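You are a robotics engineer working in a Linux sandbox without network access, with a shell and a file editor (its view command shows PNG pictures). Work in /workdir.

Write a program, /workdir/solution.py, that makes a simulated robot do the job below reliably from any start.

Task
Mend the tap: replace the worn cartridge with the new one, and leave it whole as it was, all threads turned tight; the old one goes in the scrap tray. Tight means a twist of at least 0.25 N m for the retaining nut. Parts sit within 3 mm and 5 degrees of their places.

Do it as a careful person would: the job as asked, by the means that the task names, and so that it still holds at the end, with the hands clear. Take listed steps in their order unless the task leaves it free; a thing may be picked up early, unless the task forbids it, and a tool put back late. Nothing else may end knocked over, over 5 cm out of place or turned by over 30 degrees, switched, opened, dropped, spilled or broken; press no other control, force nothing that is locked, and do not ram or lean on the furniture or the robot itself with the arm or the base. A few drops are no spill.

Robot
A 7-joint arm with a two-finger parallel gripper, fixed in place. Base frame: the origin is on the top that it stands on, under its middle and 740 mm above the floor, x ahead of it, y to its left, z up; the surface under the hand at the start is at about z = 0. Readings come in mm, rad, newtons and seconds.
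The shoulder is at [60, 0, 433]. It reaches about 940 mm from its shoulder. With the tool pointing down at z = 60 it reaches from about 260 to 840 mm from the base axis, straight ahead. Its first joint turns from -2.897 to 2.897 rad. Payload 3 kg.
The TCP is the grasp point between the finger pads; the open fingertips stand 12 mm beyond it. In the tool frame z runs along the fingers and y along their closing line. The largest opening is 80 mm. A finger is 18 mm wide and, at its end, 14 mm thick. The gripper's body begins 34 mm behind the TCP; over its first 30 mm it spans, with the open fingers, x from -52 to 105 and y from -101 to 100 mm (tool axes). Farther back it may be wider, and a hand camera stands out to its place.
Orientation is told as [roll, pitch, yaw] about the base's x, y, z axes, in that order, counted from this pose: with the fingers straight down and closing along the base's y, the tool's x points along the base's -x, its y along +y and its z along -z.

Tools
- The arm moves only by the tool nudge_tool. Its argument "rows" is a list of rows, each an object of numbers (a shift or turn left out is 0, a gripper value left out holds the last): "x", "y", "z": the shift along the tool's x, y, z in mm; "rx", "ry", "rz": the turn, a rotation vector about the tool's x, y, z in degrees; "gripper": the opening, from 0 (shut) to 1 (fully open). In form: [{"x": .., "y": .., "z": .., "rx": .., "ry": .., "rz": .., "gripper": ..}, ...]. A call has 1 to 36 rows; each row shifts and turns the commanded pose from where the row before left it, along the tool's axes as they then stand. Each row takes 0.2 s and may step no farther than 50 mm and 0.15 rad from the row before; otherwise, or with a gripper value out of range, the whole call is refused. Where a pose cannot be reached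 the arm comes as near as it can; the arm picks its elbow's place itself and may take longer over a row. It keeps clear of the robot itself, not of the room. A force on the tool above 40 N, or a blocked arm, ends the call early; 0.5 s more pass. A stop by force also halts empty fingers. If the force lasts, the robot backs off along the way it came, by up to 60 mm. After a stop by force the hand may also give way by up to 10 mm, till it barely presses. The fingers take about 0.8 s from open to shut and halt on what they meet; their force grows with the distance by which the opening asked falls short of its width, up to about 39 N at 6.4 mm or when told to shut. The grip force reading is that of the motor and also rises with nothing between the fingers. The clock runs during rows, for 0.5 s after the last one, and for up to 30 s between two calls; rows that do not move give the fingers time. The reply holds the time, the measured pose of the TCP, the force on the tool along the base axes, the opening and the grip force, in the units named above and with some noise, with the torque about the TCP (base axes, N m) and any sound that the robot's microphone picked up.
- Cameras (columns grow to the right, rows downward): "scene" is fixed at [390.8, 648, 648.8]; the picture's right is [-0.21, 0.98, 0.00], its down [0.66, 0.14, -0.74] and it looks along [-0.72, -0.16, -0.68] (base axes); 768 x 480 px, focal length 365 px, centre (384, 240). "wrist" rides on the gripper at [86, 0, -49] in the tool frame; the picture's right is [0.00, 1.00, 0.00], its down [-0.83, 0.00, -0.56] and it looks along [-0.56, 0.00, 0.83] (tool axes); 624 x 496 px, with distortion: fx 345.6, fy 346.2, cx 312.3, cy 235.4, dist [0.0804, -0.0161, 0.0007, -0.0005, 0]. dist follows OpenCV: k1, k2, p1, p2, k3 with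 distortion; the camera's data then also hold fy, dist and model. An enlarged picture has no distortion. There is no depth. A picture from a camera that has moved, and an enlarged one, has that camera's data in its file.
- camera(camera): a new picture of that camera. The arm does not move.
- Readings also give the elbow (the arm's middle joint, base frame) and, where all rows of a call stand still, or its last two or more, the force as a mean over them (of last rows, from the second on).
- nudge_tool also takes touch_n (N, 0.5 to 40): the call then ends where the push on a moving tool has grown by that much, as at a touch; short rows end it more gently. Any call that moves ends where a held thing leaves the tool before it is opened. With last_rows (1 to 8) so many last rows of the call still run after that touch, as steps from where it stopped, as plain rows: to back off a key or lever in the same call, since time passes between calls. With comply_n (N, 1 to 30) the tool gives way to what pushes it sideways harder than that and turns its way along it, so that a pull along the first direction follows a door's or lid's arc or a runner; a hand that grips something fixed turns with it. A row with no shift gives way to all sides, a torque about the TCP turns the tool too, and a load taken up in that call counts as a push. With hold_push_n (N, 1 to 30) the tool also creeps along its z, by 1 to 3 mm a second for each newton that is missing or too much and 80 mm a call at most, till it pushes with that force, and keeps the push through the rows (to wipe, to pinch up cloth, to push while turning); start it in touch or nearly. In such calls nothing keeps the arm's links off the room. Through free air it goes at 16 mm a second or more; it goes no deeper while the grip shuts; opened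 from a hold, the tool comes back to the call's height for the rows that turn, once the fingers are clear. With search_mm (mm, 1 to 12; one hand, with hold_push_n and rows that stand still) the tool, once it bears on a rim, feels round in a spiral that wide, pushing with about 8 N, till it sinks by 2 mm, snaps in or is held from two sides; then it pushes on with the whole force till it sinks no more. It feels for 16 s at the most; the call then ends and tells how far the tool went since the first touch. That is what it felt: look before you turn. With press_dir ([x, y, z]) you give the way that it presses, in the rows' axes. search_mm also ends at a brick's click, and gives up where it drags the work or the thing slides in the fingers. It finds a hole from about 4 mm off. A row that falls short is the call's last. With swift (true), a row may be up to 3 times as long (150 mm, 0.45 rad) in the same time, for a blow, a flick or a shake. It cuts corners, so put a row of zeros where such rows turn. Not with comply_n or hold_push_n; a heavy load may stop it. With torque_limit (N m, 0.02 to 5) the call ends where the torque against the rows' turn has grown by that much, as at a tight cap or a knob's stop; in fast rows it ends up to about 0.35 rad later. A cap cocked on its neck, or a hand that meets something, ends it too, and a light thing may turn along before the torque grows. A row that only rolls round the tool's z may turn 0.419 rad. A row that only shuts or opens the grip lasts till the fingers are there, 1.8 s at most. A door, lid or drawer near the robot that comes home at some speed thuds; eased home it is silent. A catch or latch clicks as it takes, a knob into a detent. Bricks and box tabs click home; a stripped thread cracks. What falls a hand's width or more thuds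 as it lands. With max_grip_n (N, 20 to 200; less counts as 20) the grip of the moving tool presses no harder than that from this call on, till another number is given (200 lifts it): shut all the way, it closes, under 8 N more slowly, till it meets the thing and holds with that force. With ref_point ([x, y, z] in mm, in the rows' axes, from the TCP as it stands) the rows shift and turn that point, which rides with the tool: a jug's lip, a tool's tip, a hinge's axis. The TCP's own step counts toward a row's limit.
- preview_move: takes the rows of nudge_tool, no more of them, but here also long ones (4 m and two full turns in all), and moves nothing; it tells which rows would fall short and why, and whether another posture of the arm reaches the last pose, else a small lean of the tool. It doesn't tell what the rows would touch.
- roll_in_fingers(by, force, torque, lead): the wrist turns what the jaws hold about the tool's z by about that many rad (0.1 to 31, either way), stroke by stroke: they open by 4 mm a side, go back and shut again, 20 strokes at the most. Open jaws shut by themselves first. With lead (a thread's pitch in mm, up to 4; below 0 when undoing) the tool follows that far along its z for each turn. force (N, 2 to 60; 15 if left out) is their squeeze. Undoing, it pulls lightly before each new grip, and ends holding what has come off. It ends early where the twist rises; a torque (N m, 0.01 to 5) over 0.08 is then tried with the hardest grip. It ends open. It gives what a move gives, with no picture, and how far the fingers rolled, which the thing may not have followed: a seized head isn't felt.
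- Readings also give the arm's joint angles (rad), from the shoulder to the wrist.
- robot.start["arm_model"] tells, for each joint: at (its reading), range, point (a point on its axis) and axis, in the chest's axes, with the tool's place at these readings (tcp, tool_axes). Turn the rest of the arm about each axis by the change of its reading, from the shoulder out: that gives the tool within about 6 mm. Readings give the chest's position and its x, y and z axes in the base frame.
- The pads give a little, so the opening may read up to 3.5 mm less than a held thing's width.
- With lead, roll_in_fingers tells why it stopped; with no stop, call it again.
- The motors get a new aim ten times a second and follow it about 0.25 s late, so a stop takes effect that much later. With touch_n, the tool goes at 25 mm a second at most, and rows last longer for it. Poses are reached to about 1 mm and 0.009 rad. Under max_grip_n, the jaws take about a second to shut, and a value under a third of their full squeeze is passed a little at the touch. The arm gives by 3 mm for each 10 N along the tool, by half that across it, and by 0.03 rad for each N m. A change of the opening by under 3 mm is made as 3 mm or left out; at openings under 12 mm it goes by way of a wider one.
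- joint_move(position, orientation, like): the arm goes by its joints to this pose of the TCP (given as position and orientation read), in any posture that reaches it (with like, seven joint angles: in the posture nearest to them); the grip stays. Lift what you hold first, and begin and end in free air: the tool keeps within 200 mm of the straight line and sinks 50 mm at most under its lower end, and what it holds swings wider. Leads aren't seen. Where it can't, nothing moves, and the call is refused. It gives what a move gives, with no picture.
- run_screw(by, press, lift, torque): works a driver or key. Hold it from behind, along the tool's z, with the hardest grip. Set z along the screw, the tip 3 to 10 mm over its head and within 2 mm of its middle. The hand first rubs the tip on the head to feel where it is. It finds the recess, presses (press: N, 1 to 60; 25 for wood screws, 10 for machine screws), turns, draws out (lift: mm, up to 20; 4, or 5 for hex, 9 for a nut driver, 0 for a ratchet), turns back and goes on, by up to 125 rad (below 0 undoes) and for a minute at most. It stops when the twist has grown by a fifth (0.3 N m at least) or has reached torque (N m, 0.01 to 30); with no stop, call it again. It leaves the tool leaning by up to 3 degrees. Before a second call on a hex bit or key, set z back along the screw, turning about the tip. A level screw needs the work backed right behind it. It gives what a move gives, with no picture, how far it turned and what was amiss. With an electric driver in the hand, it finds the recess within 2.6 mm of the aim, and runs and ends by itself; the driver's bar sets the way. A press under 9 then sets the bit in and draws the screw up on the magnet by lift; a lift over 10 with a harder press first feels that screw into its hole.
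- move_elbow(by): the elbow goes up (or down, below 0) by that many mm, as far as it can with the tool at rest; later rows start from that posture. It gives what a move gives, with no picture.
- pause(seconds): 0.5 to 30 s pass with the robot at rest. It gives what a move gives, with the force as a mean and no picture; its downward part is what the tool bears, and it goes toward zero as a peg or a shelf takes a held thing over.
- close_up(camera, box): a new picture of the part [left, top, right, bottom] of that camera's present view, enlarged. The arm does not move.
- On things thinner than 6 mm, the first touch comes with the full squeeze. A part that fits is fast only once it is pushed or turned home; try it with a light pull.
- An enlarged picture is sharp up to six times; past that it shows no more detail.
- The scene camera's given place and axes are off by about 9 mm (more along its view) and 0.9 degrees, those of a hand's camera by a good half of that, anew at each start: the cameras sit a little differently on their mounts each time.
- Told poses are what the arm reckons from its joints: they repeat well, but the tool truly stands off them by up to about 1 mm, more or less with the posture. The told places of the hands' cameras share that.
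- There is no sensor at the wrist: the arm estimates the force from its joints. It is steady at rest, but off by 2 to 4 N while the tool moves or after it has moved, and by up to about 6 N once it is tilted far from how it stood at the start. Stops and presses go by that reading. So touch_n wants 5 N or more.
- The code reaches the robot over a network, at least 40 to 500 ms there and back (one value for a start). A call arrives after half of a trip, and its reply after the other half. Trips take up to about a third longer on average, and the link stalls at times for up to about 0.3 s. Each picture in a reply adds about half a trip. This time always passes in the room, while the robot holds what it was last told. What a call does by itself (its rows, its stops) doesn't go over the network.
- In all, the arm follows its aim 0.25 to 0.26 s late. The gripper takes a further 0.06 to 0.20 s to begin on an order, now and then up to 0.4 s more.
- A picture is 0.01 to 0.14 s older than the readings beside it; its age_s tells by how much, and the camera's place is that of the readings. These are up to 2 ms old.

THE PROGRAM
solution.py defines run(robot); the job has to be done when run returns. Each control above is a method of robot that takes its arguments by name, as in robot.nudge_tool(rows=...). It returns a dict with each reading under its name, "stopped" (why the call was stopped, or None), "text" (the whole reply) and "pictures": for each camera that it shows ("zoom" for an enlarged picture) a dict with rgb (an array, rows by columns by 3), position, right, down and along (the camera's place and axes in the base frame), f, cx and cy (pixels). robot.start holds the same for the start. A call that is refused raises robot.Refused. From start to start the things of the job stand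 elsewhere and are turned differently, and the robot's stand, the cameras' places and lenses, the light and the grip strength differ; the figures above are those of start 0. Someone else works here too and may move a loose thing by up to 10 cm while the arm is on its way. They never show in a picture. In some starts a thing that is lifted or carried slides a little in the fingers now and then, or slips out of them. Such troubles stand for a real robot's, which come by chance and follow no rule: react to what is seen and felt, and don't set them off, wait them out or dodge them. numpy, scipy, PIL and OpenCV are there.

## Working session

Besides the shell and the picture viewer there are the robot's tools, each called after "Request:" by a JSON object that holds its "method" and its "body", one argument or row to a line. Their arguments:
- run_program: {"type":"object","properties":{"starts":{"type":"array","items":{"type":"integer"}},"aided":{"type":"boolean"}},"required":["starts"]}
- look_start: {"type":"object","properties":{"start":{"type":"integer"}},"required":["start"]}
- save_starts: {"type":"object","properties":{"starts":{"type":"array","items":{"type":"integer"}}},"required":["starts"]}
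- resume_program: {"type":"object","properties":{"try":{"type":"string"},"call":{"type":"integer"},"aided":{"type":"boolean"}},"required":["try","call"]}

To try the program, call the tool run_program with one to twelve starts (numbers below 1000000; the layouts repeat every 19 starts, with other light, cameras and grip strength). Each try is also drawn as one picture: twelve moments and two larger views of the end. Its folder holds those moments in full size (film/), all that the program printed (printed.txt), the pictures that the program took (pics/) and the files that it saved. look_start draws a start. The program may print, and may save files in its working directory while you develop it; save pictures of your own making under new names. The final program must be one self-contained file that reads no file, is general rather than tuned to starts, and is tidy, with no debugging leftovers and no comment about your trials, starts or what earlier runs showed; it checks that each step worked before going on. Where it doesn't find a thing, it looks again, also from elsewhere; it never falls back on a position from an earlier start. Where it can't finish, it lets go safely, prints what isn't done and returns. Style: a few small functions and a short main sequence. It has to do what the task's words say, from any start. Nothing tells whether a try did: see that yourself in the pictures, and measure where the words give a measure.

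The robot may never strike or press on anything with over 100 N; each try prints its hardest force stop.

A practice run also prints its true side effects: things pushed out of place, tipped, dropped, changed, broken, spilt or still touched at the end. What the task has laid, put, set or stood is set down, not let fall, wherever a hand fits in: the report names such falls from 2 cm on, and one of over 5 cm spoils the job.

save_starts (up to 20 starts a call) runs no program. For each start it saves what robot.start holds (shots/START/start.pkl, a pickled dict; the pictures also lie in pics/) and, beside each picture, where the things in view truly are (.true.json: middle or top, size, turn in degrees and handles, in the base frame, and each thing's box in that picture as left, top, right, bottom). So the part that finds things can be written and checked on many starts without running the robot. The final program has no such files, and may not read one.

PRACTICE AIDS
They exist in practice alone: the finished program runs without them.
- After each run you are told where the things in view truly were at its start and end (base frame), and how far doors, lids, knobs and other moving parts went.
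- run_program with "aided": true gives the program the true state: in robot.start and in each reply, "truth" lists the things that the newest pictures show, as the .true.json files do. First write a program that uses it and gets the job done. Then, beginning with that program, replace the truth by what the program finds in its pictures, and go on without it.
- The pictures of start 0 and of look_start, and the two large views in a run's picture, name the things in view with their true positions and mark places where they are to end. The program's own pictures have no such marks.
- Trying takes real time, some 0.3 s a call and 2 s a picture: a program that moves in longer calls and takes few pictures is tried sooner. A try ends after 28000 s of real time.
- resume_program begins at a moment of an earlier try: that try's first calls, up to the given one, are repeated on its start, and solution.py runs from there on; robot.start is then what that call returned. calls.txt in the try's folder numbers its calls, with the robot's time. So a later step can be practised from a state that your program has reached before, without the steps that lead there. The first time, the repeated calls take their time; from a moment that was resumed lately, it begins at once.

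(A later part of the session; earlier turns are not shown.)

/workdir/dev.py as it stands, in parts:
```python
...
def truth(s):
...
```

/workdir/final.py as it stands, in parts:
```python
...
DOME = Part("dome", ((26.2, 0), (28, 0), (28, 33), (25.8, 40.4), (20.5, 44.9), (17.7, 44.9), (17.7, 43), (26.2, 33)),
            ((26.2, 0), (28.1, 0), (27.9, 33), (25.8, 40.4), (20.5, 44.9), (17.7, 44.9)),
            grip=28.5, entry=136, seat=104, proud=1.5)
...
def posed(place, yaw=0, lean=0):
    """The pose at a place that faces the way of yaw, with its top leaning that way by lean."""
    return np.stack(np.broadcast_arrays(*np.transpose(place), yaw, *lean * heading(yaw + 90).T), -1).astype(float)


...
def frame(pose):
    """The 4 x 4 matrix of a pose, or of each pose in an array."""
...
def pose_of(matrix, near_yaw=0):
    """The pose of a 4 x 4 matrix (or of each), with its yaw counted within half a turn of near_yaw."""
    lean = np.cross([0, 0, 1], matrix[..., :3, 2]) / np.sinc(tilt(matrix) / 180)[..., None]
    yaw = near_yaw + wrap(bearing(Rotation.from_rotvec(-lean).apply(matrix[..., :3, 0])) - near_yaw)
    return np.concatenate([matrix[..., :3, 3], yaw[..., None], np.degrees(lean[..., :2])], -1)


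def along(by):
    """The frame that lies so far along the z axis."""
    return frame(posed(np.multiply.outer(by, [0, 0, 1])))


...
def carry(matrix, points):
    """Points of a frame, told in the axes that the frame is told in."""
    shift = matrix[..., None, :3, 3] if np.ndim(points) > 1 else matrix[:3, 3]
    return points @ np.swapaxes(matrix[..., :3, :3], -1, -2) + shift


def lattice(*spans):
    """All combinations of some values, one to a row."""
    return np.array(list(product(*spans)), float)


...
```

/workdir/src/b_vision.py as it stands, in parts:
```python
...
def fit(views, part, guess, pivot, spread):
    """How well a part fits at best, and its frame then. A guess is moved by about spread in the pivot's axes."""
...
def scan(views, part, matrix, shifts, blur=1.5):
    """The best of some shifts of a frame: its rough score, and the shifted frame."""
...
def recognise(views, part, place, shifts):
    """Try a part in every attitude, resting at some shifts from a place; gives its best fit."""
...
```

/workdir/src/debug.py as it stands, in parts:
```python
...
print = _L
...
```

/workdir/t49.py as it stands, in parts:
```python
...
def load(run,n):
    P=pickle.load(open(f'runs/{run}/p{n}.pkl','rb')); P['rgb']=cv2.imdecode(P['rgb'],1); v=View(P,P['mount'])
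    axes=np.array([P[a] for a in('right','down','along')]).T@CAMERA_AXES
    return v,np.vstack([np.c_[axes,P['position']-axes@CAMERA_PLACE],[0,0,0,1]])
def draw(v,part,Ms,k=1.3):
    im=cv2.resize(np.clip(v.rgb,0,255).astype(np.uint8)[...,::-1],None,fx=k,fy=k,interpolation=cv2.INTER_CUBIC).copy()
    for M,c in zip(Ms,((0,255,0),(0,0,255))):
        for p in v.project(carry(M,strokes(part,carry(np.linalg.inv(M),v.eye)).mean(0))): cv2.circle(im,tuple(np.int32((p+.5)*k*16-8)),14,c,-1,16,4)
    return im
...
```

```bash
cd /workdir; cat src/e_job.py
```

```text
# ---------------------------------------------------------------- locating parts

FITS, SURE = 1.5, 2.3       # least agreement of a part where it is expected, and where it is searched for


def close_look(hand, part, matrix):
    return hand.look(carry(matrix, [0, 0, part.height / 2]), 55 if part is LEVER else 45)


def watch(hand, place, yaw, z=HIGH):
    """Go to where the camera has a place in the middle of its view; the hand leans toward one that is very near or far."""
    yaw = facing(place, yaw)
    over = place[:2] - 40 * heading(yaw)
    radius, direction = np.clip(reach_of(over), 340, 730), direction_of(over)
    pose = posed(round_shoulder(radius, direction, z), direction, np.degrees(np.arctan2(radius - reach_of(over), z)))
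    hand.travel(np.r_[pose[:3], yaw, pose[4:]])


def suspects(bench, part):
    """Places where a lost part may be, the likeliest first. The tap's own place stands for its top."""
    last = bench.places[part][:3, 3] * [1, 1, 0]
    yield last if length(last - bench.tap[:3]) > 45 else bench.tap[:3]
    yield from islice(bench.changed_places(part), 5)
    yield bench.tap[:3]
    yield from carry(frame(bench.tap), lathe(np.array([[62, 0]]))[0, :-1:9])
    yield from carry(frame(bench.tray), lattice((-35, 35), (-20, 20), [0]))


def examine(bench, part, place):
    """Look at a place from three sides; gives the score and the frame of the part's best fit there."""
    on_tap, views = length(place - bench.tap[:3]) < 1, []
    yaw = direction_of(place) + 45 if on_tap else facing(place, bearing(bench.tap[:3] - place))
    for turn in (-70, 0, 70):
        watch(bench.hand, place, yaw + turn, HIGH + 30 * on_tap)
        bench.glance()
        views.append(bench.hand.look(place + [0, 0, part.seat + 25 if on_tap else 20], 60))
    span = range(-21, 22, 3) if on_tap else range(-39, 40, 3) if part is LEVER else range(-30, 31, 3)
    heights = range(part.seat - 5, 171, 5) if on_tap else (1, 9, BLOCK_TOP + 1)
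    score, matrix = recognise(views, part, place, lattice(span, span, heights))
    tints = np.hstack([view.sample(view.tints(), carry(matrix, part.body)[None]) for view in views])[0] - bench.tint
    score *= (is_blue(*tints.T).mean() > .25) == (part is NEW)
    return score, best_quarter(views, matrix, bench.tint) if part is NEW else matrix


def in_tray(bench, part, matrix):
    middle = carry(np.linalg.inv(frame(bench.tray)) @ matrix, [0, 0, part.height / 2])
    return (abs(middle) < [60, 40, 36]).all()


def settled(bench, part, matrix):
    """A part's frame without the small errors that it cannot have at rest."""
    if part is RING and tilt(matrix) > 90:
        matrix = matrix @ frame(posed([0, 0, part.height], 0, 180))
    if tilt(matrix) < 4:
        matrix = frame(posed(matrix[:3, 3], bearing(matrix[:2, 0])))
    errors = carry(matrix, part.skin)[:, 2].min() - np.array([TRAY_FLOOR * in_tray(bench, part, matrix), BLOCK_TOP])
    error = errors[abs(errors).argmin()]
    return along(-error) @ matrix if abs(error) < 4 else matrix


def locate(bench, part):
    """Search for a part until one fit is sure, or else take the best of all."""
    fits, sure = [(0, None)], SURE - .3 * part.keyed
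    for place in suspects(bench, part):
        with suppress(Trouble):
            fits.append(examine(bench, part, place))
        if fits[-1][0] > sure:
            break
    score, matrix = max(fits, key=itemgetter(0))
    if score < sure - .3:
        raise Trouble(f"the {part.name} was not found")
    matrix = settled(bench, part, matrix)
    if not part.keyed:
        matrix = matrix @ frame(posed([0, 0, 0], bearing((np.linalg.inv(matrix) @ bench.places[part])[:2, 0])))
    bench.places[part] = matrix
    bench.lost.remove(part)


def locate_neighbours(bench, part):
    """Look again for the loose parts that were last seen beside a part."""
    for other, matrix in bench.places.items():
        if other is not part and height_over_seat(bench, other) > 10 and length((matrix - bench.places[part])[:2, 3]) < 130:
            bench.lost.add(other)
            locate(bench, other)


def height_over_seat(bench, part):
    """How far over its seat a part stands; infinite if it does not stand on the tap's axis."""
    matrix = bench.places[part]
    on_axis = length(matrix[:2, 3] - bench.tap[:2]) < 4 and tilt(matrix) < 7
    return matrix[2, 3] - part.seat if on_axis else np.inf


def check_home(bench, part, tolerance):
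    """Look at a part from two sides, to see that it stands within a tolerance of its seat."""
    home, views = bench.home(part), []
    for turn in sorted((-15, 105), key=lambda turn: abs(turn - 45 - wrist_turn(bench.hand.aim))):
        bench.hand.travel(over_tap(bench, HIGH, turn))
        views.append(close_look(bench.hand, part, home))
    score, matrix = fit(views, part, home, home, [1, 1, 4, 3 * part.keyed, 0, 0])
    bench.places[part] = matrix
    if score < FITS - .3 or abs(height_over_seat(bench, part)) > tolerance or abs(wrap(pose_of(matrix) - bench.tap)[3]) > 4.3:
        raise Trouble(f"the {part.name} is not home")


def find_tray(bench):
    for turn in (45, 135, -45, 0, 90, 180):
        watch(bench.hand, bench.tray, direction_of(bench.tray) + turn, 300)
        if bench.glance():
            return
    raise Trouble("the scrap tray was not found")


# ---------------------------------------------------------------- choosing grips and places

LEANS = np.arange(-30, 56)


def setting(part, held):
    """The best lean of the hand to set a held part down, and its cost: 0 if the part then stands upright."""
    hands = frame(posed([0, 0, 0], 0 * LEANS, LEANS))
    parts = hands @ held
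    cost = np.min([abs(tilt(parts) - rest) * (4 if rest == 90 else part.height / 18) + rest / 1.5 for rest in (0, 90, 180)], 0)
    cost += 100 * abs(parts[:, 2, 0]) * (part is LEVER) + abs(LEANS) / 50
    cost += 500 * (lowest(hands, hand_boxes(part)) < carry(parts, part.skin[::3])[..., 2].min(1) - 1)
    return LEANS[cost.argmin()], cost.min()


def bringing(part, held, spot, yaws):
    """The hand's pose with some yaw (or with each) that brings a held part down on a spot."""
    poses = posed([0, 0, 0], yaws, setting(part, held)[0])
    parts = frame(poses) @ held
    poses[..., :3] = spot - parts[..., :3, 3]
    poses[..., 2] = spot[2] - carry(parts, part.skin)[..., 2].min(-1)
    return poses


def over_tap(bench, z, turn=45):
    return posed([*bench.tap[:2], z], direction_of(bench.tap) + turn)


def mounting_yaw(bench, part, held):
    """The hand's yaw when it puts a held part on the tap, turned as it was."""
    if part is NUT:
        return direction_of(bench.tap) + 135
    yaw = bench.tap[3] - bearing(held[:2, 0])
    return yaw if part.keyed else facing(bench.tap, yaw)


def fits_for_tap(bench, part, held, spare=0):
    """Whether a part lies so in the hand that it can go on the tap; the camera has to see the lever's handle."""
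    turn = abs(wrist_turn(posed(bench.tap[:3], mounting_yaw(bench, part, held)))) + spare
    in_range = turn < 165 and held[0, 0] < -.6 if part is LEVER else turn < 146
    return in_range and tilt(held) < 12 and -2.5 < -held[2, 3] - part.grip < 7


def grip_merit(bench, part, held):
    """What a way of holding a part is worth: one that fits for the tap is best, else one to stand it upright."""
    if not fits_for_tap(bench, part, held, spare=6):
        return -setting(part, held)[1]
    turn = wrist_turn(posed(bench.tap[:3], bench.tap[3] - bearing(held[:2, 0])))
    askew = min(abs(bearing(-held[:2, 0])), 45) if part.keyed else abs(turn) / 8 * (part is not NUT)
    return 80 - 3 * tilt(held) - askew / 3 - setting(part, held)[1]


def grips_for(part, matrix, points):
    """The poses of the hand that get round a part among some points, and how well each does."""
    boxes, ground = hand_boxes(part), carry(matrix, part.skin)[:, 2].min()
    turns, leans, backs = lattice(range(0, 360, 10), (-5, 5, *range(-180, 180, 10)), (0, 4, 8, 12)).T
    grips = frame(posed([0, 0, part.grip - 8], turns, leans)) @ along(backs)
    able = (tilt(matrix @ grips) < 60) & (lowest(matrix @ grips, boxes) > ground)
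    poses, own = pose_of(matrix @ grips[able]), room(part.skin, grips[able], boxes)
    eases = ease(points[points[:, 2] > ground + 1.5], poses, boxes)
    merit, able = eases + 8 * own - length(poses[:, 4:]) / 5 - backs[able] ** 2 / 10, (own > 0) & (eases > 0)
    return poses[able], merit[able]


def best_within_reach(bench, poses, merit):
    """The best of some poses that the arm gets to, and that it has not been to in vain; or None."""
    for _ in range(min(len(merit), 30)):
        bench.tried.append(poses[np.argmax(merit - 45 * bench.doubt(poses))])
        if bench.hand.can_reach(bench.tried[-1]):
            return bench.tried[-1]
    return None


def choose_grip(bench, part):
    """The best pose of the hand to take a loose part by, in whichever way it lies."""
    matrix = bench.places[part]
    poses, merit = grips_for(part, matrix, bench.obstacles(part))
    worth = [grip_merit(bench, part, np.linalg.inv(frame(pose)) @ matrix) for pose in poses]
    return best_within_reach(bench, poses, merit + worth)


def choose_drag(bench, part):
    """A pose with the shut fingertips on a part's top, and the shortest free way to where it can be gripped."""
    matrix, points = bench.places[part], bench.obstacles(part)
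    skin, body = carry(matrix, part.skin), carry(matrix, part.body)
    top, points = np.r_[(body.min(0) + body.max(0))[:2] / 2, body[:, 2].max()], points[points[:, 2] > skin[:, 2].min() + 1.5]
    poses = backed(posed(top, *lattice(range(0, 360, 15), range(-30, 31, 10)).T), 12)
    poses = poses[ease(np.vstack([points, skin[skin[:, 2] > top[2] + 4]]), poses, hand_boxes()) > -2]
    for far, angle in product((24, 40, 64, 96, 136), range(0, 360, 15) if len(poses) else ()):
        way = np.linspace(12, far, 12)[:, None] * np.r_[heading(angle), 0, 0, 0, 0]
        free = KDTree(points[:, :2]).query(skin[:, :2] + way[:, None, :2])[0].min() > 3
        if free and read_off(bench.edge, top + way[-1, :3]) > 60 and len(grips_for(part, frame(way[-3]) @ matrix, points)[0]):
            eases = np.minimum(*(ease(points, poses + shift, hand_boxes()) for shift in way[5::6]))
            pose = best_within_reach(bench, poses[eases > -2], (eases - length(poses[:, 4:]) / 2)[eases > -2])
            if pose is not None:
                return within_range(pose), way[-1]
    raise Trouble(f"the hand cannot get at the {part.name}")


def laden_boxes(part, held):
    """The hand's boxes and one round its part; the lever gets room to topple over its handle."""
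    (back, right, bottom), (front, left, _) = (bound(carry(held, part.skin), 0) for bound in (np.min, np.max))
    return np.vstack([hand_boxes(part), [back - 60 * (part is LEVER), front, 0, max(left, -right), bottom]])


def choose_spot(bench, part, spots):
    """One of the first of some spots, and a yaw, where the hand can set its part down and take it again with ease."""
    held, points, yaws = bench.hand.held, bench.obstacles(part), np.arange(0, 360, 15)
    poses, boxes = bringing(part, held, np.zeros(3), yaws), laden_boxes(part, held)
    ends = frame(poses) @ held
    lying = abs(tilt(ends[0]) - 90) < 45
    regrips = posed([0, 0, part.grip], bearing(-ends[:, :2, 2]) if lying else yaws, -30 * (tilt(ends[0]) > 45))
    best, choice = -np.inf, None
    for rank, spot in enumerate(spots):
        shift = np.r_[spot, 0, 0, 0]
        eases = np.minimum(ease(points, poses + shift, boxes), ease(points, regrips + shift, boxes) + 5)
        merit = eases.max() - rank / 10 - 10 * sum(length(spot[:2] - tried[:2]) < 50 for tried in bench.tried)
        if eases.max() > 0 and merit > best and bench.hand.can_reach(poses[eases.argmax()] + shift):
            best, choice = merit, (spot, yaws[eases.argmax()])
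        if best > 19 - rank / 10:
            break
    if choice is None:
        raise Trouble(f"there is no room for the {part.name}")
    return choice


# ---------------------------------------------------------------- taking and putting down

def hover(hand, part, matrix, grip):
    """Open the fingers and bring them before a grip, just clear of the part."""
    pose = backed(grip, carry(np.linalg.inv(frame(grip)) @ matrix, part.skin)[:, 2].max() + 25)
    hand.fingers(2 * part.radius + 16)
    hand.travel(pose)
    hand.reach(within_range(pose))


def grasp(hand, part, matrix, grip):
    """Go in round a part with this frame, and shut the fingers."""
    grip = within_range(grip)
    if hand.line(backed(grip, 3), touch_n=10):
        raise Trouble(f"the hand met something by the {part.name}")
    hand.line(grip, touch_n=10)
    hand.shut(part)
    hand.held = np.linalg.inv(hand.frame) @ matrix
    hand.held[1, 3] = 0
    hand.high = 180 + part.grip if tilt(hand.frame) + tilt(matrix) < 10 else HIGH


def fit_in_hand(view, hand, part, held):
    """How well a held part fits as far as the picture reaches, and its frame in the hand.

    It counts as slid or rolled only where that fits clearly better; the mirroring handle of the lever misleads most.
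    """
    pivot = hand.frame @ frame(posed([0, 0, 0], 0, np.degrees(np.arctan2(held[0, 2], held[2, 2]))))
    still, slid = [1, .3, 1, part.keyed, .3, 1], [4, .5, 7, 4 * part.keyed, .5, 5]
    fits = [fit([view], part, hand.frame @ held, pivot, spread) for spread in (still, slid)]
    if part.keyed:
        fits += [fit([view], part, best_roll([view], part, matrix, .25, range(-24, 25))[1], pivot, still) for _, matrix in fits]
    best = max(fits, key=itemgetter(0))
    score, matrix = best if best[0] > fits[0][0] + (.35 if part is LEVER else .12) else fits[0]
    shown = np.mean(agreement(view, part, matrix[None], .2) != 0)
    return score / max(shown, .4), np.linalg.inv(hand.frame) @ matrix


def measure(hand, part):
    """See how the held part lies in the fingers now; tells whether the picture shows it.

    One picture tells the distance poorly, so a small shift along the camera's view is not believed.
    """
    view = close_look(hand, part, hand.frame @ hand.held)
    for swing in (0, 15, -15, 30, -30):
        score, held = fit_in_hand(view, hand, part, frame(posed([0, 0, 0], 0, swing)) @ hand.held)
        if score > FITS + .2 + abs(swing) / 50:
            shift = (held @ np.linalg.inv(hand.held))[0, 3]
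            held[:3, 3] -= shift * (abs(shift) < 3) * CAMERA_PLACE / CAMERA_PLACE[0]
            hand.held = held
            return True
    return False


def draw_back(hand, **options):
    """Go back along the fingers, then up; tells whether something held the hand back."""
    stopped = hand.aim[2] < hand.high - 3 and hand.line(backed(hand.aim, min(60, hand.high - hand.aim[2])), 15, **options)
    if not stopped:
        hand.clear()
    return stopped


def let_go(hand):
    hand.release()
    draw_back(hand)


def drag(bench, part):
    """Press the shut fingertips on a part that they cannot get round, and draw it into the open."""
    hand, (pose, way) = bench.hand, choose_drag(bench, part)
    hand.fingers(0)
    hand.travel(backed(pose, 40))
    hand.reach(backed(pose, 40))
    if not hand.line(backed(pose, 8), touch_n=8):
        hand.line(backed(pose, -9), 1.5, touch_n=6)
        hand.rise(-2.5)
        hand.line(hand.aim + way, 4, touch_n=20)
    draw_back(hand)


def pick_up(bench, part):
    """Lift a loose part, if it still is where it was last seen."""
    hand, matrix, grip = bench.hand, bench.places[part], choose_grip(bench, part)
    if grip is None:
        locate_neighbours(bench, part)
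        grip = choose_grip(bench, part)
    if grip is None:
        drag(bench, part)
        raise Trouble(f"the {part.name} had to be drawn into the open")
    hover(hand, part, matrix, grip)
    view = close_look(hand, part, matrix)
    score, seen = fit([view], part, matrix, frame(posed(matrix[:3, 3])), [3, 3, 0, 4 * part.keyed, 0, 0])
    if score < FITS + .2:
        raise Trouble(f"the {part.name} has been moved")
    grasp(hand, part, seen, pose_of(seen @ np.linalg.inv(matrix) @ frame(grip)))
    if draw_back(hand):
        raise Trouble(f"the {part.name} is caught")


def set_down(bench, part, spots, tolerance=3):
    """Set the held part down on one of some spots, if it meets the ground there within a tolerance."""
    hand = bench.hand
    hand.clear()
    measure(hand, part)
    spot, yaw = choose_spot(bench, part, spots)
    hand.travel(bringing(part, hand.held, spot, yaw))
    bench.glance()
    measure(hand, part)
    goal = within_range(bringing(part, hand.held, spot, yaw))
    bench.tried.append(goal)
    if ease(bench.obstacles(part), goal[None], laden_boxes(part, hand.held))[0] < -4:
        raise Trouble(f"something has come in the way of the {part.name}")
    hand.reach(raised(goal, 80))
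    slack = tolerance + tilt(hand.frame) / 10
    touched = hand.line(raised(goal, 9), touch_n=8) or hand.line(raised(goal, -2 * slack - 3), 1.2, touch_n=5)
    if not touched or hand.pose[2] - goal[2] > slack:
        raise Trouble(f"the {part.name} did not meet the ground where it should")
    bench.places[part] = settled(bench, part, hand.frame @ hand.held)
    if tilt(bench.places[part]) > 0:
        bench.lost.add(part)
    let_go(hand)


def park(bench, part, tolerance=3):
    set_down(bench, part, bench.free_spots(part), tolerance)


# ---------------------------------------------------------------- working on the tap

def bite(bench, height, turn):
    """Take a new grip on the nut, which stands so high over its seat."""
    hand, pose = bench.hand, over_tap(bench, NUT.seat + NUT.grip + height, turn)
    hand.load = None
    hand.fingers(hand.gap + 12)
    hand.roll(pose[3] - hand.aim[3])
    hand.line(pose)
    hand.shut(NUT)


def unscrew(bench, height):
    """Turn the nut off by half turns, until a light pull lifts it."""
    hand = bench.hand
    for _ in range(15):
        if hand.roll(180):
            raise Trouble("the nut does not turn")
        height = min(height + .75, NUT.proud)
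        if height > NUT.proud - .7:
            top = hand.aim.copy()
            if not hand.rise(8, 1, touch_n=8):
                return
            hand.line(top)
        bite(bench, height, -45)
    raise Trouble("the nut does not come off")


def screw_on(bench):
    """Turn the nut down by half turns, until it twice running stands against a twist of 0.4 N m."""
    hand, turned, stood = bench.hand, 0, False
    for _ in range(16):
        bite(bench, max(NUT.proud - turned / 240, 0) + .5, 135)
        before = hand.pose[3]
        stopped = hand.roll(-180, 22 if turned < 1100 else 4, torque_limit=.4)
        turned += before - hand.pose[3]
        if stood and stopped and before - hand.pose[3] < 30:
            return
        stood = stopped
    raise Trouble("the nut does not get tight")


def take_off(bench, part):
    hand, matrix = bench.hand, bench.places[part]
    grip = over_tap(bench, matrix[2, 3] + part.grip, -45 if part is NUT else 45)
    if part is LEVER:
        grip[3] = facing(grip, bearing(-matrix[:2, 0]))
    hover(hand, part, matrix, grip)
    grasp(hand, part, matrix, grip)
    if part is NUT:
        unscrew(bench, height_over_seat(bench, part))
    elif hand.rise(14, 2.5):
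        raise Trouble(f"the {part.name} does not come off")
    hand.clear()


def insert(bench, part):
    """Lower the held part into its fit on the tap; where it meets a rim, try a little turned or to the side."""
    hand, rest = bench.hand, part.seat + part.proud

    def pose_at(x, y, z, turn=0):
        yaw = mounting_yaw(bench, part, hand.held) + turn * part.keyed
        return within_range(bringing(part, hand.held, bench.tap[:3] + [x, y, z], yaw))

    def check_grip():
        if not (measure(hand, part) and fits_for_tap(bench, part, hand.held)):
            raise Trouble(f"the {part.name} does not lie right in the fingers")

    check_grip()
    hand.travel(pose_at(0, 0, 180))
    check_grip()
    hand.reach(pose_at(0, 0, 175))
    for attempt in range(16):
        (x, y), turn = .55 * attempt ** .5 * heading(137.5 * attempt), (0, -2, 2)[attempt % 3]
        hand.line(pose_at(x, y, part.entry + 12, turn), touch_n=8)
        check_grip()
        hand.line(pose_at(x, y, part.entry + 7, turn), 2.5, touch_n=8)
        hand.line(pose_at(x, y, part.entry + 3, turn), 2, touch_n=8)
        hand.line(pose_at(x, y, rest - 5, turn), 1.3, touch_n=7)
        short = (hand.frame @ hand.held)[2, 3] - rest
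        if short < 2.5:
            return
        hand.rise(part.entry + 12 - rest - short, 5)
    raise Trouble(f"the {part.name} does not go in")


def press_home(hand, part):
    """Press the dome or the lever down with the fingertips; tells whether it clicked."""
    hand.rise(part.seat + part.height + 26 - hand.aim[2])
    hand.fingers(30 if part is DOME else 0)
    hand.rise(-8)
    if not hand.rise(-20, 1, touch_n=27):
        raise Trouble(f"the fingertips missed the {part.name}")
    return "snap" in hand.heard


# ---------------------------------------------------------------- the job

def scrap(bench, part):
    """Stand the held part in the scrap tray."""
    find_tray(bench)
    set_down(bench, part, carry(frame(bench.tray), lattice((0, -25, 25), (0, -10, 10), [TRAY_FLOOR])))
    find_tray(bench)
    if not in_tray(bench, part, bench.places[part]):
        raise Trouble("the scrap tray has been moved")


def refit(bench, part):
    """Put the held part back on the tap, make it fast and see that it is home."""
    bench.hand.heard = ""
    insert(bench, part)
    if part is NUT:
        screw_on(bench)
    bench.places[part] = bench.home(part)
    bench.hand.release()
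    silent = part in (DOME, LEVER) and not press_home(bench.hand, part)
    check_home(bench, part, .7 if silent else 2)


def recover(bench, part):
    """Empty the hand after a trouble: a part that it still holds is set down, unless it is fast on the tap.

    Either way the part has to be looked at afresh.
    """
    hand = bench.hand
    for tolerance in (3, 3, 10, 60, 60):
        if hand.load:
            hand.load = None
            hand.fingers(0)
            hand.load = hand.gap if hand.gap > 4 else None
            bench.places[part] = frame(posed([*hand.pose[:2], 0]))
        with suppress(Trouble):
            if hand.load and not draw_back(hand, touch_n=14):
                park(bench, part, tolerance)
            break
    bench.lost.add(part)
    let_go(hand)


def do(bench, step, part):
    """Take a part from wherever it is and do a step with it, starting afresh after a trouble."""
    bench.tried.clear()
    for _ in range(16):
        if part in bench.lost:
            locate(bench, part)
        try:
            (take_off if height_over_seat(bench, part) < 10 else pick_up)(bench, part)
            return step(bench, part)
        except Trouble as error:
            trouble = error
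            print(f"Trying again, as {trouble}.")
            recover(bench, part)
    if not (step is scrap and in_tray(bench, part, bench.places[part])):
        raise trouble


def run(robot):
    steps = [(park, LEVER), (park, DOME), (park, RING), (park, NUT), (scrap, WORN),
             (refit, NEW), (refit, NUT), (refit, RING), (refit, DOME), (refit, LEVER)]
    try:
        bench = Bench(Hand(robot))
        while steps:
            do(bench, *steps[0])
            del steps[0]
        bench.hand.rise(80)
    except Trouble as trouble:
        print(f"Stopped, as {trouble}. Not done:", ", ".join(f"{step.__name__} the {part.name}" for step, part in steps))
```

```bash
cd /workdir; cat show.py; cat t49.py | head -50; ls runs | grep '^050'; python3 show.py 3 500 050_start263:467 470 473 488 499 2>&1 | tail -3
```

```text
import sys,pickle,cv2,numpy as np
# show.py cols width run:n run:n ...
cols,w=int(sys.argv[1]),int(sys.argv[2]); ims=[]; run=None
for a in sys.argv[3:]:
    if ':' in a: run,a=a.split(':')
    P=pickle.load(open(f'/workdir/runs/{run}/p{a}.pkl','rb'))
    im=cv2.cvtColor(cv2.imdecode(P['rgb'],1),cv2.COLOR_RGB2BGR)
    im=cv2.resize(im,(w,int(w*.8)),interpolation=cv2.INTER_AREA); cv2.putText(im,f'{run[4:]}:{a}',(4,14),0,.5,(0,255,255),1); ims.append(im)
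while len(ims)%cols: ims.append(ims[0]*0)
cv2.imwrite('/workdir/tmp/a.png',np.vstack([np.hstack(ims[i:i+cols]) for i in range(0,len(ims),cols)]))
import sys,re,pickle
sys.path.insert(0,'.')
from final import *
def nums(s): return np.array([float(x) for x in re.findall(r'-?\d+\.?\d*(?:e-?\d+)?',s)])
def load(run,n):
    P=pickle.load(open(f'runs/{run}/p{n}.pkl','rb')); P['rgb']=cv2.imdecode(P['rgb'],1); v=View(P,P['mount'])
    axes=np.array([P[a] for a in('right','down','along')]).T@CAMERA_AXES
    return v,np.vstack([np.c_[axes,P['position']-axes@CAMERA_PLACE],[0,0,0,1]])
def draw(v,part,Ms,k=1.3):
    im=cv2.resize(np.clip(v.rgb,0,255).astype(np.uint8)[...,::-1],None,fx=k,fy=k,interpolation=cv2.INTER_CUBIC).copy()
    for M,c in zip(Ms,((0,255,0),(0,0,255))):
        for p in v.project(carry(M,strokes(part,carry(np.linalg.inv(M),v.eye)).mean(0))): cv2.circle(im,tuple(np.int32((p+.5)*k*16-8)),14,c,-1,16,4)
    return im
if __name__=='__main__':
    ims=[]
    for run,n,a,b in (('044_start205',392,[444,571.34,179.81,-69.19,.29,.03],[443.96,571.88,179.55,-71.24,1.41,-.73]),('044_start209',370,[131.46,526.31,181.43,45.17,-1.43,-.8],[130.71,525.61,179.26,45.92,2.59,.15]),('044_start215',385,[333.88,176.02,180.74,-45.23,-.98,-.97],[333.87,176.02,180.56,-45.3,-1.67,-1.44])):
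        v,H=load(run,n); ims.append(np.vstack([draw(v,LEVER,[],1),draw(v,LEVER,[frame(a),frame(b)],1)]))
    cv2.imwrite('tmp/a.png',np.hstack(ims))
050_start257
050_start258
050_start259
050_start260
050_start261
050_start262
050_start263
050_start264
050_start265
050_start266
050_start267
050_start268
```

View /workdir/tmp/a.png

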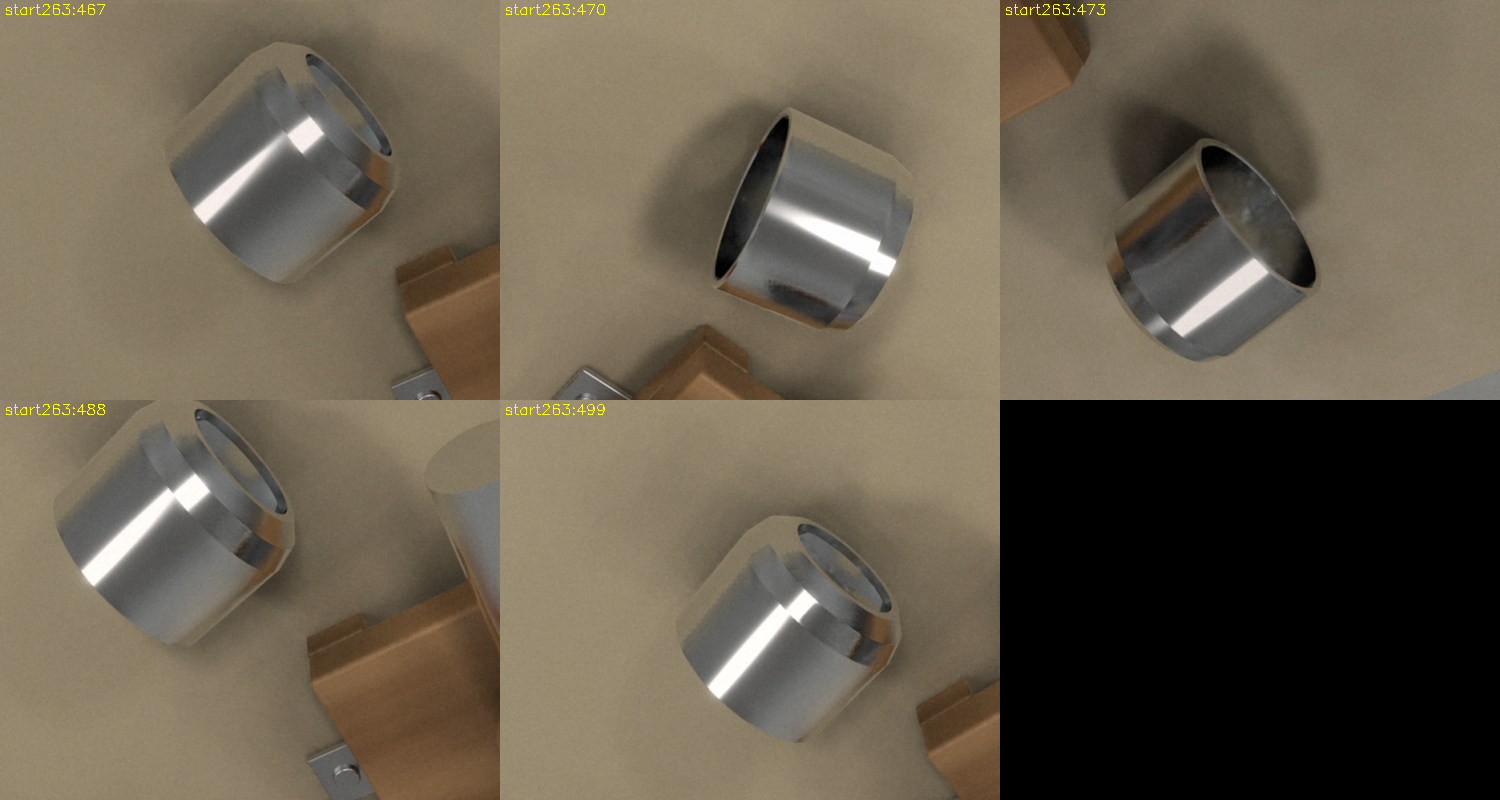

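```bash
cd /workdir; grep -n "" runs/050_start263/log.txt | awk 'NR>0' | cut -c1-190 | grep -n -i -E "examine|locate|Trouble|INJECT|set_down|choose_grip|pick_up" | tail -50
```

```text
658:658: 756.1   > pick_up(dome)
660:660: 756.1    < choose_grip(dome) = [ 550.63 -180.25   28.5   -57.31    0.      0.  ]
682:682: 784.2    INJECT dome [ 31.  70. 209.]
691:691: 789.8   > locate(dome)
692:692: 789.8    > examine(dome, [ 475.69 -144.4     0.  ])
710:710: 807.5    < examine = (0.62, M[ 481.33 -139.13   28.17  169.38  -12.96  -74.43])
723:723: 842.3    > examine(dome, [ 555. -200.    0.])
742:742: 861.5    < examine = (3.73, M[ 570.07 -222.6    45.14 -109.44 -179.73   -4.82])
744:744: 861.5   > pick_up(dome)
746:746: 861.5    < choose_grip(dome) = [ 569.07 -224.27   27.93   59.97   26.18  -15.  ]
771:771: 902.4    > set_down(dome, arr, 3)
799:799: 930.5   > locate(dome)
800:800: 930.5    > examine(dome, [ 504.92 -224.88    0.  ])
817:817: 946.5    < examine = (0.98, M[ 494.76 -250.99   30.29  104.56  -93.37  -24.35])
829:829: 978.9    > examine(dome, [ 485. -200.    0.])
848:848: 998.4    < examine = (1.01, M[ 469.21 -232.1    34.47    3.19   -4.76   98.29])
849:849: 998.4    > examine(dome, [ 495. -245.    0.])
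867:867:1026.4    < examine = (1.08, M[ 492.89 -251.46   24.28  108.12  -55.83  -18.97])
868:868:1026.4    > examine(dome, [ 795. -100.    0.])
886:886:1055.6    < examine = (0.04, M[ 778.96  -93.86   52.41 -136.51   36.78  -41.57])
887:887:1055.6    > examine(dome, [ 365. -115.    0.])
906:906:1078.8    < examine = (0.98, M[ 384.69 -137.11   28.03 -176.29    5.86  -90.86])
907:907:1078.8    > examine(dome, [375. -70.   0.])
925:925:1104.2    < examine = (0.57, M[380.43 -84.22  33.87 116.15 -93.58 -42.1 ])
926:926:1104.2    > examine(dome, [ 410.44 -115.33    0.  ])
943:943:1126.1    < examine = (1.39, M[ 410.75 -115.75  140.84  140.78  -67.46 -166.04])
944:944:1126.1    > examine(dome, [ 410.14 -177.33    0.  ])
961:961:1158.6    < examine = (0.74, M[ 422.49 -148.76   22.4   172.85   -6.31  -54.08])
962:962:1158.6    > examine(dome, [ 454.06 -159.38    0.  ])
979:979:1185.3    < examine = (0.99, M[ 457.04 -124.94   36.62  -91.42  110.24   -0.18])
980:980:1185.3    > examine(dome, [ 472.43 -115.63    0.  ])
998:998:1217.5    < examine = (0.99, M[ 457.63 -110.42   21.01   88.57  -54.34   -0.04])
999:999:1217.5    > examine(dome, [454.49 -71.7    0.  ])
1018:1018:1253.2    < examine = (1.17, M[ 422.94 -100.62   41.4    90.76 -102.49    0.19])
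1019:1019:1253.2    > examine(dome, [410.73 -53.33   0.  ])
1036:1036:1284.0    < examine = (0.75, M[ 420.2  -105.85   30.85   87.94  -86.26    2.3 ])
1037:1037:1284.0    > examine(dome, [366.81 -71.28   0.  ])
1054:1054:1307.0    < examine = (1.03, M[ 366.69 -101.22   37.23   91.08 -104.87   -0.15])
1055:1055:1307.0    > examine(dome, [ 348.44 -115.04    0.  ])
1072:1072:1330.9    < examine = (1.01, M[ 384.51 -137.66   27.77 -177.42    4.08  -90.65])
1073:1073:1330.9    > examine(dome, [ 366.38 -158.96    0.  ])
1090:1090:1357.0    < examine = (0.75, M[ 370.22 -150.98   23.7     6.44  -11.24   56.75])
1091:1091:1357.0    > examine(dome, [596.34 -55.97   0.  ])
1109:1109:1390.5    < examine = (1.43, M[ 604.41  -45.76   23.14 -160.87   26.72  -54.74])
1110:1110:1390.5    > examine(dome, [579.21 -19.82   0.  ])
1129:1129:1427.2    < examine = (1.03, M[ 594.2   -24.16   21.93 -151.31   26.87  -56.56])
1130:1130:1427.2    > examine(dome, [659.6 -26.    0. ])
1147:1147:1460.1    < examine = (1.17, M[657.96  -5.44  31.43 -63.18  54.67  26.89])
1148:1148:1460.1    > examine(dome, [642.48  10.14   0.  ])
1165:1165:1494.7    < examine = (1.29, M[654.13  -4.77  28.61 118.34 -51.73 -25.32])
```

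```bash
cd /workdir; export OMP_NUM_THREADS=1; cat build.sh; cat > t68.py <<'E'
from t49 import *
import time
views=[load('050_start263',n)[0] for n in (467,470,473)]
part=DOME
M=frame([504.92,-224.88,30.9,-104.45,25.22,-91.85])
print('believed axis',M[:3,2],M[:3,3])
s,m=fit(views,part,M,M@along(part.height/2),[3,3,3,0,9,9]); print(s,pose_of(m).round(1),m[:3,2].round(2),carry(m,[0,0,22]).round(1))
for k in range(3):
    s,m=fit(views,part,m,m@along(part.height/2),[3,3,3,0,9,9]); print(s,pose_of(m).round(1),m[:3,2].round(2),carry(m,[0,0,22]).round(1))
place=np.array([504.92,-224.88,0])
span=range(-30,31,3)
t=time.time(); s2,m2=recognise(views,part,place,lattice(span,span,(1,9,31))); print(s2,pose_of(m2).round(1),m2[:3,2].round(2),time.time()-t)
cv2.imwrite('tmp/a.png',np.hstack([draw(v,part,[m,m2],.8) for v in views]))
E
python3 t68.py
```

```text
#!/bin/sh
cat src/[a-e]_*.py > final.py
if [ "$1" = final ]; then cp final.py solution.py; else cat final.py src/debug.py > solution.py; fi
python3 -m py_compile solution.py && wc -l final.py
believed axis [-0.96026472 -0.26366768 -0.09149326] [ 504.92 -224.88   30.9 ]
2.4981447408655124 [ 507.4 -228.    27.5 -104.8   23.   -85.8] [-0.97 -0.26  0.02] [ 486.2 -233.7   28. ]
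2.5000049624021083 [ 507.4 -228.    27.5 -104.8   23.   -85.8] [-0.97 -0.26  0.02] [ 486.2 -233.7   28. ]
2.498564874712694 [ 507.4 -228.    27.5 -104.8   23.   -85.8] [-0.97 -0.26  0.02] [ 486.2 -233.7   28. ]
2.4991468165416433 [ 507.4 -228.    27.5 -104.8   23.   -85.8] [-0.97 -0.26  0.02] [ 486.2 -233.7   28. ]
2.500724619488596 [ 507.4 -228.    27.6 -165.    23.   -85.8] [-0.97 -0.26  0.02] 14.46516752243042
```

```bash
cd /workdir; export OMP_NUM_THREADS=1; cat src/debug.py; sed -n 799,870p runs/050_start263/log.txt | cut -c1-170 | grep -v -E "nudge|preview" | head -60; cat > t68.py <<'E'
from t49 import *
import time
def ranks(views,part,place,shifts,truth):
    body, rough, guesses = replace(part, boxes=(), dots=()), [], []
    for matrix in frame(posed([0, 0, 0], 137.5 * np.arange(251), np.degrees(np.arccos(np.linspace(1, -1, 251))))):
        matrix[:3, 3] = place - np.r_[matrix[:2, 2] * part.height / 2, (part.body @ matrix[2, :3]).min()]
        rough.append(scan(views, body, matrix, shifts))
    for s, matrix in sorted(rough, key=itemgetter(0), reverse=True):
        if len(guesses) < 14 and all((abs(matrix - other)[:3, 2:] > [.3, 8]).any() for other in guesses):
            guesses.append(matrix)
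            r=fit(views, part, matrix, matrix @ along(part.height / 2), [3, 3, 3, 6 * part.keyed, 9, 9])
            print(round(s,2), matrix[:3,2].round(2), carry(matrix,[0,0,22]).round(0), 'ang',np.degrees(np.arccos(matrix[:3,2]@truth[:3,2])).round(0),'->',round(r[0],2))
views=[load('050_start263',n)[0] for n in (467,470,473)]
T=frame([507.4,-228,27.5,-104.8,23,-85.8])
span=range(-30,31,3)
ranks(views,DOME,np.array([504.92,-224.88,0]),lattice(span,span,(1,9,31)),T)
print(scan(views,DOME,T,np.zeros((1,3)))[0])
E
python3 t68.py
```

```text
# ================================================================ development wrapper (not in the final file)
import pickle, time, traceback, builtins, inspect, os
np.set_printoptions(precision=2, suppress=True, linewidth=200)
_log = open("log.txt", "w")
_state = dict(n=0, t=0, depth=0, truth={})
def _L(*a):
    builtins.print("%6.1f" % _state["t"], " " * _state["depth"], *a, file=_log, flush=True)
    if a and isinstance(a[0], str) and a[0].startswith(("Trying", "Stopped", "INJECT")): builtins.print(int(_state["t"]), *a)
print = _L
def _short(v):
    if isinstance(v, Part): return v.name
    if isinstance(v, View): return "pic%d" % v.picture.get("n", -1)
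    if isinstance(v, np.ndarray): return ("M" + str(pose_of(v, 0)) if v.shape == (4, 4) else str(v)) if v.size <= 16 else "arr"
    if isinstance(v, (tuple, list)): return "(" + ", ".join(_short(x) for x in v[:6]) + ")"
    if isinstance(v, float): return "%.2f" % v
    return str(v) if isinstance(v, (int, str, bool, type(None), np.bool_)) else "_"
class _Proxy:
    def __init__(s, robot): s.r, s.start, s.Refused = robot, robot.start, robot.Refused
    def __getattr__(s, name):
        def call(**kw):
            r = getattr(s.r, name)(**kw); _state["n"] += 1; _state["t"] = r.get("time_s", _state["t"])
            if "position" in r: _state["last"] = r
            if _state["t"] - _state.get("t_do", 0) > 800: raise RuntimeError("step takes too long")
            if name == "close_up":
                P = r["pictures"]["zoom"]; P["n"] = _state["n"]; last = _state.get("last", s.start)
                rec = dict(P, rgb=cv2.imencode(".jpg", P["rgb"], [cv2.IMWRITE_JPEG_QUALITY, 97, cv2.IMWRITE_JPEG_SAMPLING_FACTOR, cv2.IMWRITE_JPEG_SAMPLING_FACTOR_444])[1], tcp=last["position"], ori=last["orientation"], gap=last["finger_gap"], truth=r.get("truth"),
                           mount=_state["hand"].mount, aim=_state["hand"].aim, stack=[f.function for f in inspect.stack()[1:6]], part=_state.get("part"))
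                pickle.dump(rec, open("p%d.pkl" % _state["n"], "wb"))
                tr = [t for t in r.get("truth") or [] if "centre" in t and "leaflet" not in t["name"] and _state["truth"].get(t["name"]) != t]
                _state["truth"].update({t["name"]: t for t in tr})
                _L("#%d pic" % _state["n"], *["| %s %s y%d t%d z%s" % (t["name"].split()[-1], t["centre"], t["yaw"], t["tilt"], t["foot_top_z"][0]) for t in tr])
            elif name == "preview_move": _L("#%d preview" % _state["n"], str(r.get("would fall short", "ok"))[:90])
            else:
                o = {k: v for k, v in kw.items() if k != "rows"}
                extra = {k[:25]: str(v)[:90] for k, v in r.items() if k not in ('mean force', 'text', 'time_s', 'position', 'orientation', 'ft_force', 'torque', 'finger_gap', 'gripper_force', 'joint angles', 'elbow', 'chest position', 'chest axes', 'pictures', 'truth', 'stopped', 'arm_model', "joints allow a turn about the tool's z of") and not k.startswith("stop")}
                j = r["joint angles"]; M = np.eye(4); M[:3, :3] = Rotation.from_euler("xyz", r["orientation"]).as_matrix(); M[:3, 3] = r["position"]
                _L("#%d %s%d" % (_state["n"], name[:6], len(kw.get("rows", []))), o or "", pose_of(M, np.degrees(j[0] + j[2] - j[6])).round(1), "F", r["ft_force"], "Tz", r["torque"][2], "gap", r["finger_gap"], "q3 %.1f e%d" % (j[2], (np.array(r["elbow"]) - SHOULDER)[:2] @ heading(direction_of(np.array(r["position"])) + 90)), (r["stopped"] or "")[:110], extra or "")
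            return r
        return call
def _trace(owner, name):
    f = getattr(owner, name) if owner else globals()[name]
    def g(*a, **k):
        for x in a:
            if isinstance(x, Part): _state["part"] = x.name
        quiet = name in ("fit", "find_dots", "recognise", "choose_grip", "choose_spot", "choose_drag", "glance", "measure", "settled")
        if name == "fit" and _state.get("rec"): return f(*a, **k)
        if name == "recognise": _state["rec"] = 1
        t0 = time.process_time()
        head = name + "(" + ", ".join(x for x in map(_short, a[:3] if name in ("fit", "recognise") else a) if x != "_") + ")"
        if not quiet: _L(">", head)
        _state["depth"] += 1
        try: r = f(*a, **k)
        finally:
            _state["depth"] -= 1
            if name == "recognise": _state["rec"] = 0
        if quiet or r is not None: _L("<", head if quiet else name, "=", _short(r), *([_short(_state["hand"].held)] if name == "measure" else [_short(a[0].tray)] if name == "glance" else []), *(["cpu %.0f" % (time.process_time() - t0)] if quiet and time.process_time() - t0 > 2 else []))
        return r
    setattr(owner, name, g) if owner else globals().__setitem__(name, g)
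for _n, _f in list(globals().items()):
    if inspect.isfunction(_f) and not _n.startswith("_") and _n != "print" and (_n in ("fit", "find_dots", "recognise", "settled") or (_f.__code__.co_varnames[:1] in (("hand",), ("bench",)) and _n not in ("close_look", "look_round", "park", "refit", "scrap", "suspects", "over_tap", "mounting_yaw", "fits_for_tap", "height_over_seat", "in_tray", "grip_merit", "fit_in_hand", "best_within_reach"))): _trace(None, _n)
for _n in ("glance",): _trace(Bench, _n)
INJECT = 0
_rng = np.random.default_rng()
_do, _follow = do, Hand.follow
def do(bench, step, part):
    _state["t_do"] = _state["t"]
    _state["bench"], _state["rho"] = bench, (_rng.uniform(3, 200) if _rng.random() < INJECT else None)
    return _do(bench, step, part)
def _follow2(s, path, **o):
    rho = _state.get("rho")
    if rho and s.load and not o and path[:, 2].min() > 170:
        fine = np.vstack([np.linspace(a, b, 8)[:-1] for a, b in zip(path, path[1:])] + [path[-1]])
        side = length(fine[:, :2] - _state["bench"].tap[:2]) > rho
        if (side != side[0]).any():
            k = int(np.argmax(side != side[0])); _state["rho"] = None
            way = np.vstack([path[:k // 7 + 1], fine[k], fine[min(k + 3, len(fine) - 1)]])
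            rows = rows_along(kept_off(way)); rows[-1]["gripper"] = min((s.load + 16) / 80, 1)
            s.robot.nudge_tool(rows=rows[-36:] + [{"x": 0}])
            print("INJECT", _state.get("part"), carry(np.linalg.inv(frame(_state["bench"].tap)), fine[k, :3]).round())
            s.read(s.robot.nudge_tool(rows=[{"gripper": 0}])); s.aim = s.pose.copy()
            raise Trouble("a part slipped out of the fingers")
    return _follow(s, path, **o)
Hand.follow = _follow2
_init = Hand.__init__
def _init2(s, robot): _state["hand"] = s; _init(s, robot)
Hand.__init__ = _init2
_run = run
def run(robot):
    try: _run(_Proxy(robot)); builtins.print("returned")
    except Exception as e:
        _L(traceback.format_exc()); builtins.print("FAILED", repr(e), _state.get("part"))
 930.5   > locate(dome)
 930.5    > examine(dome, [ 504.92 -224.88    0.  ])
 930.5     > watch([ 504.92 -224.88    0.  ], 60.78)
 933.7      #466 pic | dome [486.0, -232.0, 28.0] y105 t90 z-6.0
 933.7     < glance() = False [621.5  -25.5    0.    26.57  -0.     0.  ]
 933.7     #467 pic
 933.7     > watch([ 504.92 -224.88    0.  ], 130.78)
 937.6      #469 pic
 937.6     < glance() = False [621.5  -25.5    0.    26.57  -0.     0.  ]
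 937.6     #470 pic
 937.6     > watch([ 504.92 -224.88    0.  ], 200.78)
 946.5      #472 pic
 946.5     < glance() = False [621.5  -25.5    0.    26.57  -0.     0.  ]
 946.5     #473 pic
 946.5     < recognise((pic467, pic470, pic473), dome, [ 504.92 -224.88    0.  ]) = (0.98, M[ 494.76 -250.99   30.29  104.56  -93.37  -24.35]) cpu 14
 946.5    < examine = (0.98, M[ 494.76 -250.99   30.29  104.56  -93.37  -24.35])
 962.6    #474 move_e0 {'by': 150} [ 522.2 -188.2  236.  -116.7   -0.2    0.1] F [0.4, 0.3, -0.3] Tz -0.01 gap 80.0 q3 -0.7 e48  {'out of reach, approached ': 'row 1'}
 964.5    #476 pic
 966.5    #477 move_e0 {'by': 150} [ 468.  -134.2  376.4 -108.2    0.2    0.1] F [0.4, 0.4, -1.1] Tz -0.02 gap 80.0 q3 -0.4 e-38  {'out of reach, approached ': 'row 1'}
 969.8    #479 pic
 971.9    #480 move_e0 {'by': 150} [ 467.9 -133.7  376.3  -18.2    0.1    0.3] F [0.1, 1.4, -0.5] Tz 0.04 gap 80.0 q3 -0.3 e-23  {'out of reach, approached ': 'row 1'}
 975.1    #482 pic
 978.9    #484 pic
 978.9    > examine(dome, [ 485. -200.    0.])
 978.9     > watch([ 485. -200.    0.], 61.37)
 980.9      #485 move_e0 {'by': 150} [ 468.  -133.7  376.3  161.7   -0.2   -0.1] F [-0.3, 1.1, 0.3] Tz -0.02 gap 80.0 q3 -0.5 e-46  {'out of reach, approached ': 'row 1'}
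 984.8      #487 pic
 984.8     < glance() = False [621.5  -25.5    0.    26.57  -0.     0.  ]
 984.8     #488 pic
 984.8     > watch([ 485. -200.    0.], 131.37)
 987.0      #489 move_e0 {'by': 150} [ 465.5 -234.7  237.    61.3    0.2   -0. ] F [1.0, 1.2, 0.8] Tz -0.01 gap 80.0 q3 -0.5 e22  {'out of reach, approached ': 'row 1'}
 989.9      #491 pic
 989.9     < glance() = False [621.5  -25.5    0.    26.57  -0.     0.  ]
 989.9     #492 pic
 989.9     > watch([ 485. -200.    0.], 201.37)
 998.4      #494 pic
 998.4     < glance() = False [621.5  -25.5    0.    26.57  -0.     0.  ]
 998.4     #495 pic
 998.4     < recognise((pic488, pic492, pic495), dome, [ 485. -200.    0.]) = (1.01, M[ 469.21 -232.1    34.47    3.19   -4.76   98.29]) cpu 13
 998.4    < examine = (1.01, M[ 469.21 -232.1    34.47    3.19   -4.76   98.29])
 998.4    > examine(dome, [ 495. -245.    0.])
 998.4     > watch([ 495. -245.    0.], 53.11)
1014.4      #496 move_e0 {'by': 150} [ 501.8 -163.1  236.8 -115.    -0.1    0.2] F [1.6, -0.6, -0.2] Tz 0.04 gap 80.0 q3 -0.4 e16  {'out of reach, approached ': 'row 1'}
1019.8      #498 pic
1019.8     < glance() = False [621.5  -25.5    0.    26.57  -0.     0.  ]
1019.8     #499 pic
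1019.8     > watch([ 495. -245.    0.], 123.11)
1023.7      #501 pic
1023.7     < glance() = False [621.5  -25.5    0.    26.57  -0.     0.  ]
1023.7     #502 pic
1023.7     > watch([ 495. -245.    0.], 193.11)
1026.4      #504 pic
1026.4     < glance() = False [621.5  -25.5    0.    26.57  -0.     0.  ]
1026.4     #505 pic
1026.4     < recognise((pic499, pic502, pic505), dome, [ 495. -245.    0.]) = (1.08, M[ 492.89 -251.46   24.28  108.12  -55.83  -18.97]) cpu 11
1026.4    < examine = (1.08, M[ 492.89 -251.46   24.28  108.12  -55.83  -18.97])
1026.4    > examine(dome, [ 795. -100.    0.])
1026.4     > watch([ 795. -100.    0.], -257.75)
14.29 [-0.25  0.95 -0.2 ] [ 490. -231.   31.] ang 90.0 -> 0.99
12.52 [ 0.3  -0.95 -0.06] [ 490. -236.   30.] ang 93.0 -> 0.75
12.32 [ 0.17 -0.98  0.1 ] [ 490. -227.   39.] ang 85.0 -> 0.85
12.12 [-0.13  0.72  0.68] [ 490. -234.   35.] ang 93.0 -> 0.86
11.64 [-0.25  0.53 -0.81] [ 487. -231.   32.] ang 85.0 -> 0.54
11.62 [-0.96 -0.26  0.09] [ 487. -234.   31.] ang 4.0 -> 2.5
11.61 [ 0.24 -0.9   0.38] [ 490. -233.   34.] ang 90.0 -> 0.9
11.58 [0.12 0.39 0.91] [ 487. -234.   32.] ang 102.0 -> 0.78
11.56 [ 0.02 -0.47 -0.88] [ 484. -234.   31.] ang 85.0 -> 0.68
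11.05 [-0.21  0.95  0.24] [ 490. -234.   33.] ang 92.0 -> 0.68
10.93 [ 0.35 -0.25 -0.9 ] [ 493. -234.   30.] ang 107.0 -> 0.73
10.77 [-0.   -0.9  -0.44] [ 490. -230.   40.] ang 77.0 -> 0.49
10.72 [0.12 0.66 0.74] [ 487. -237.   35.] ang 105.0 -> 0.72
10.62 [-0.09  0.09  0.99] [ 493. -234.   34.] ang 85.0 -> 0.67
20.478679411208933
```

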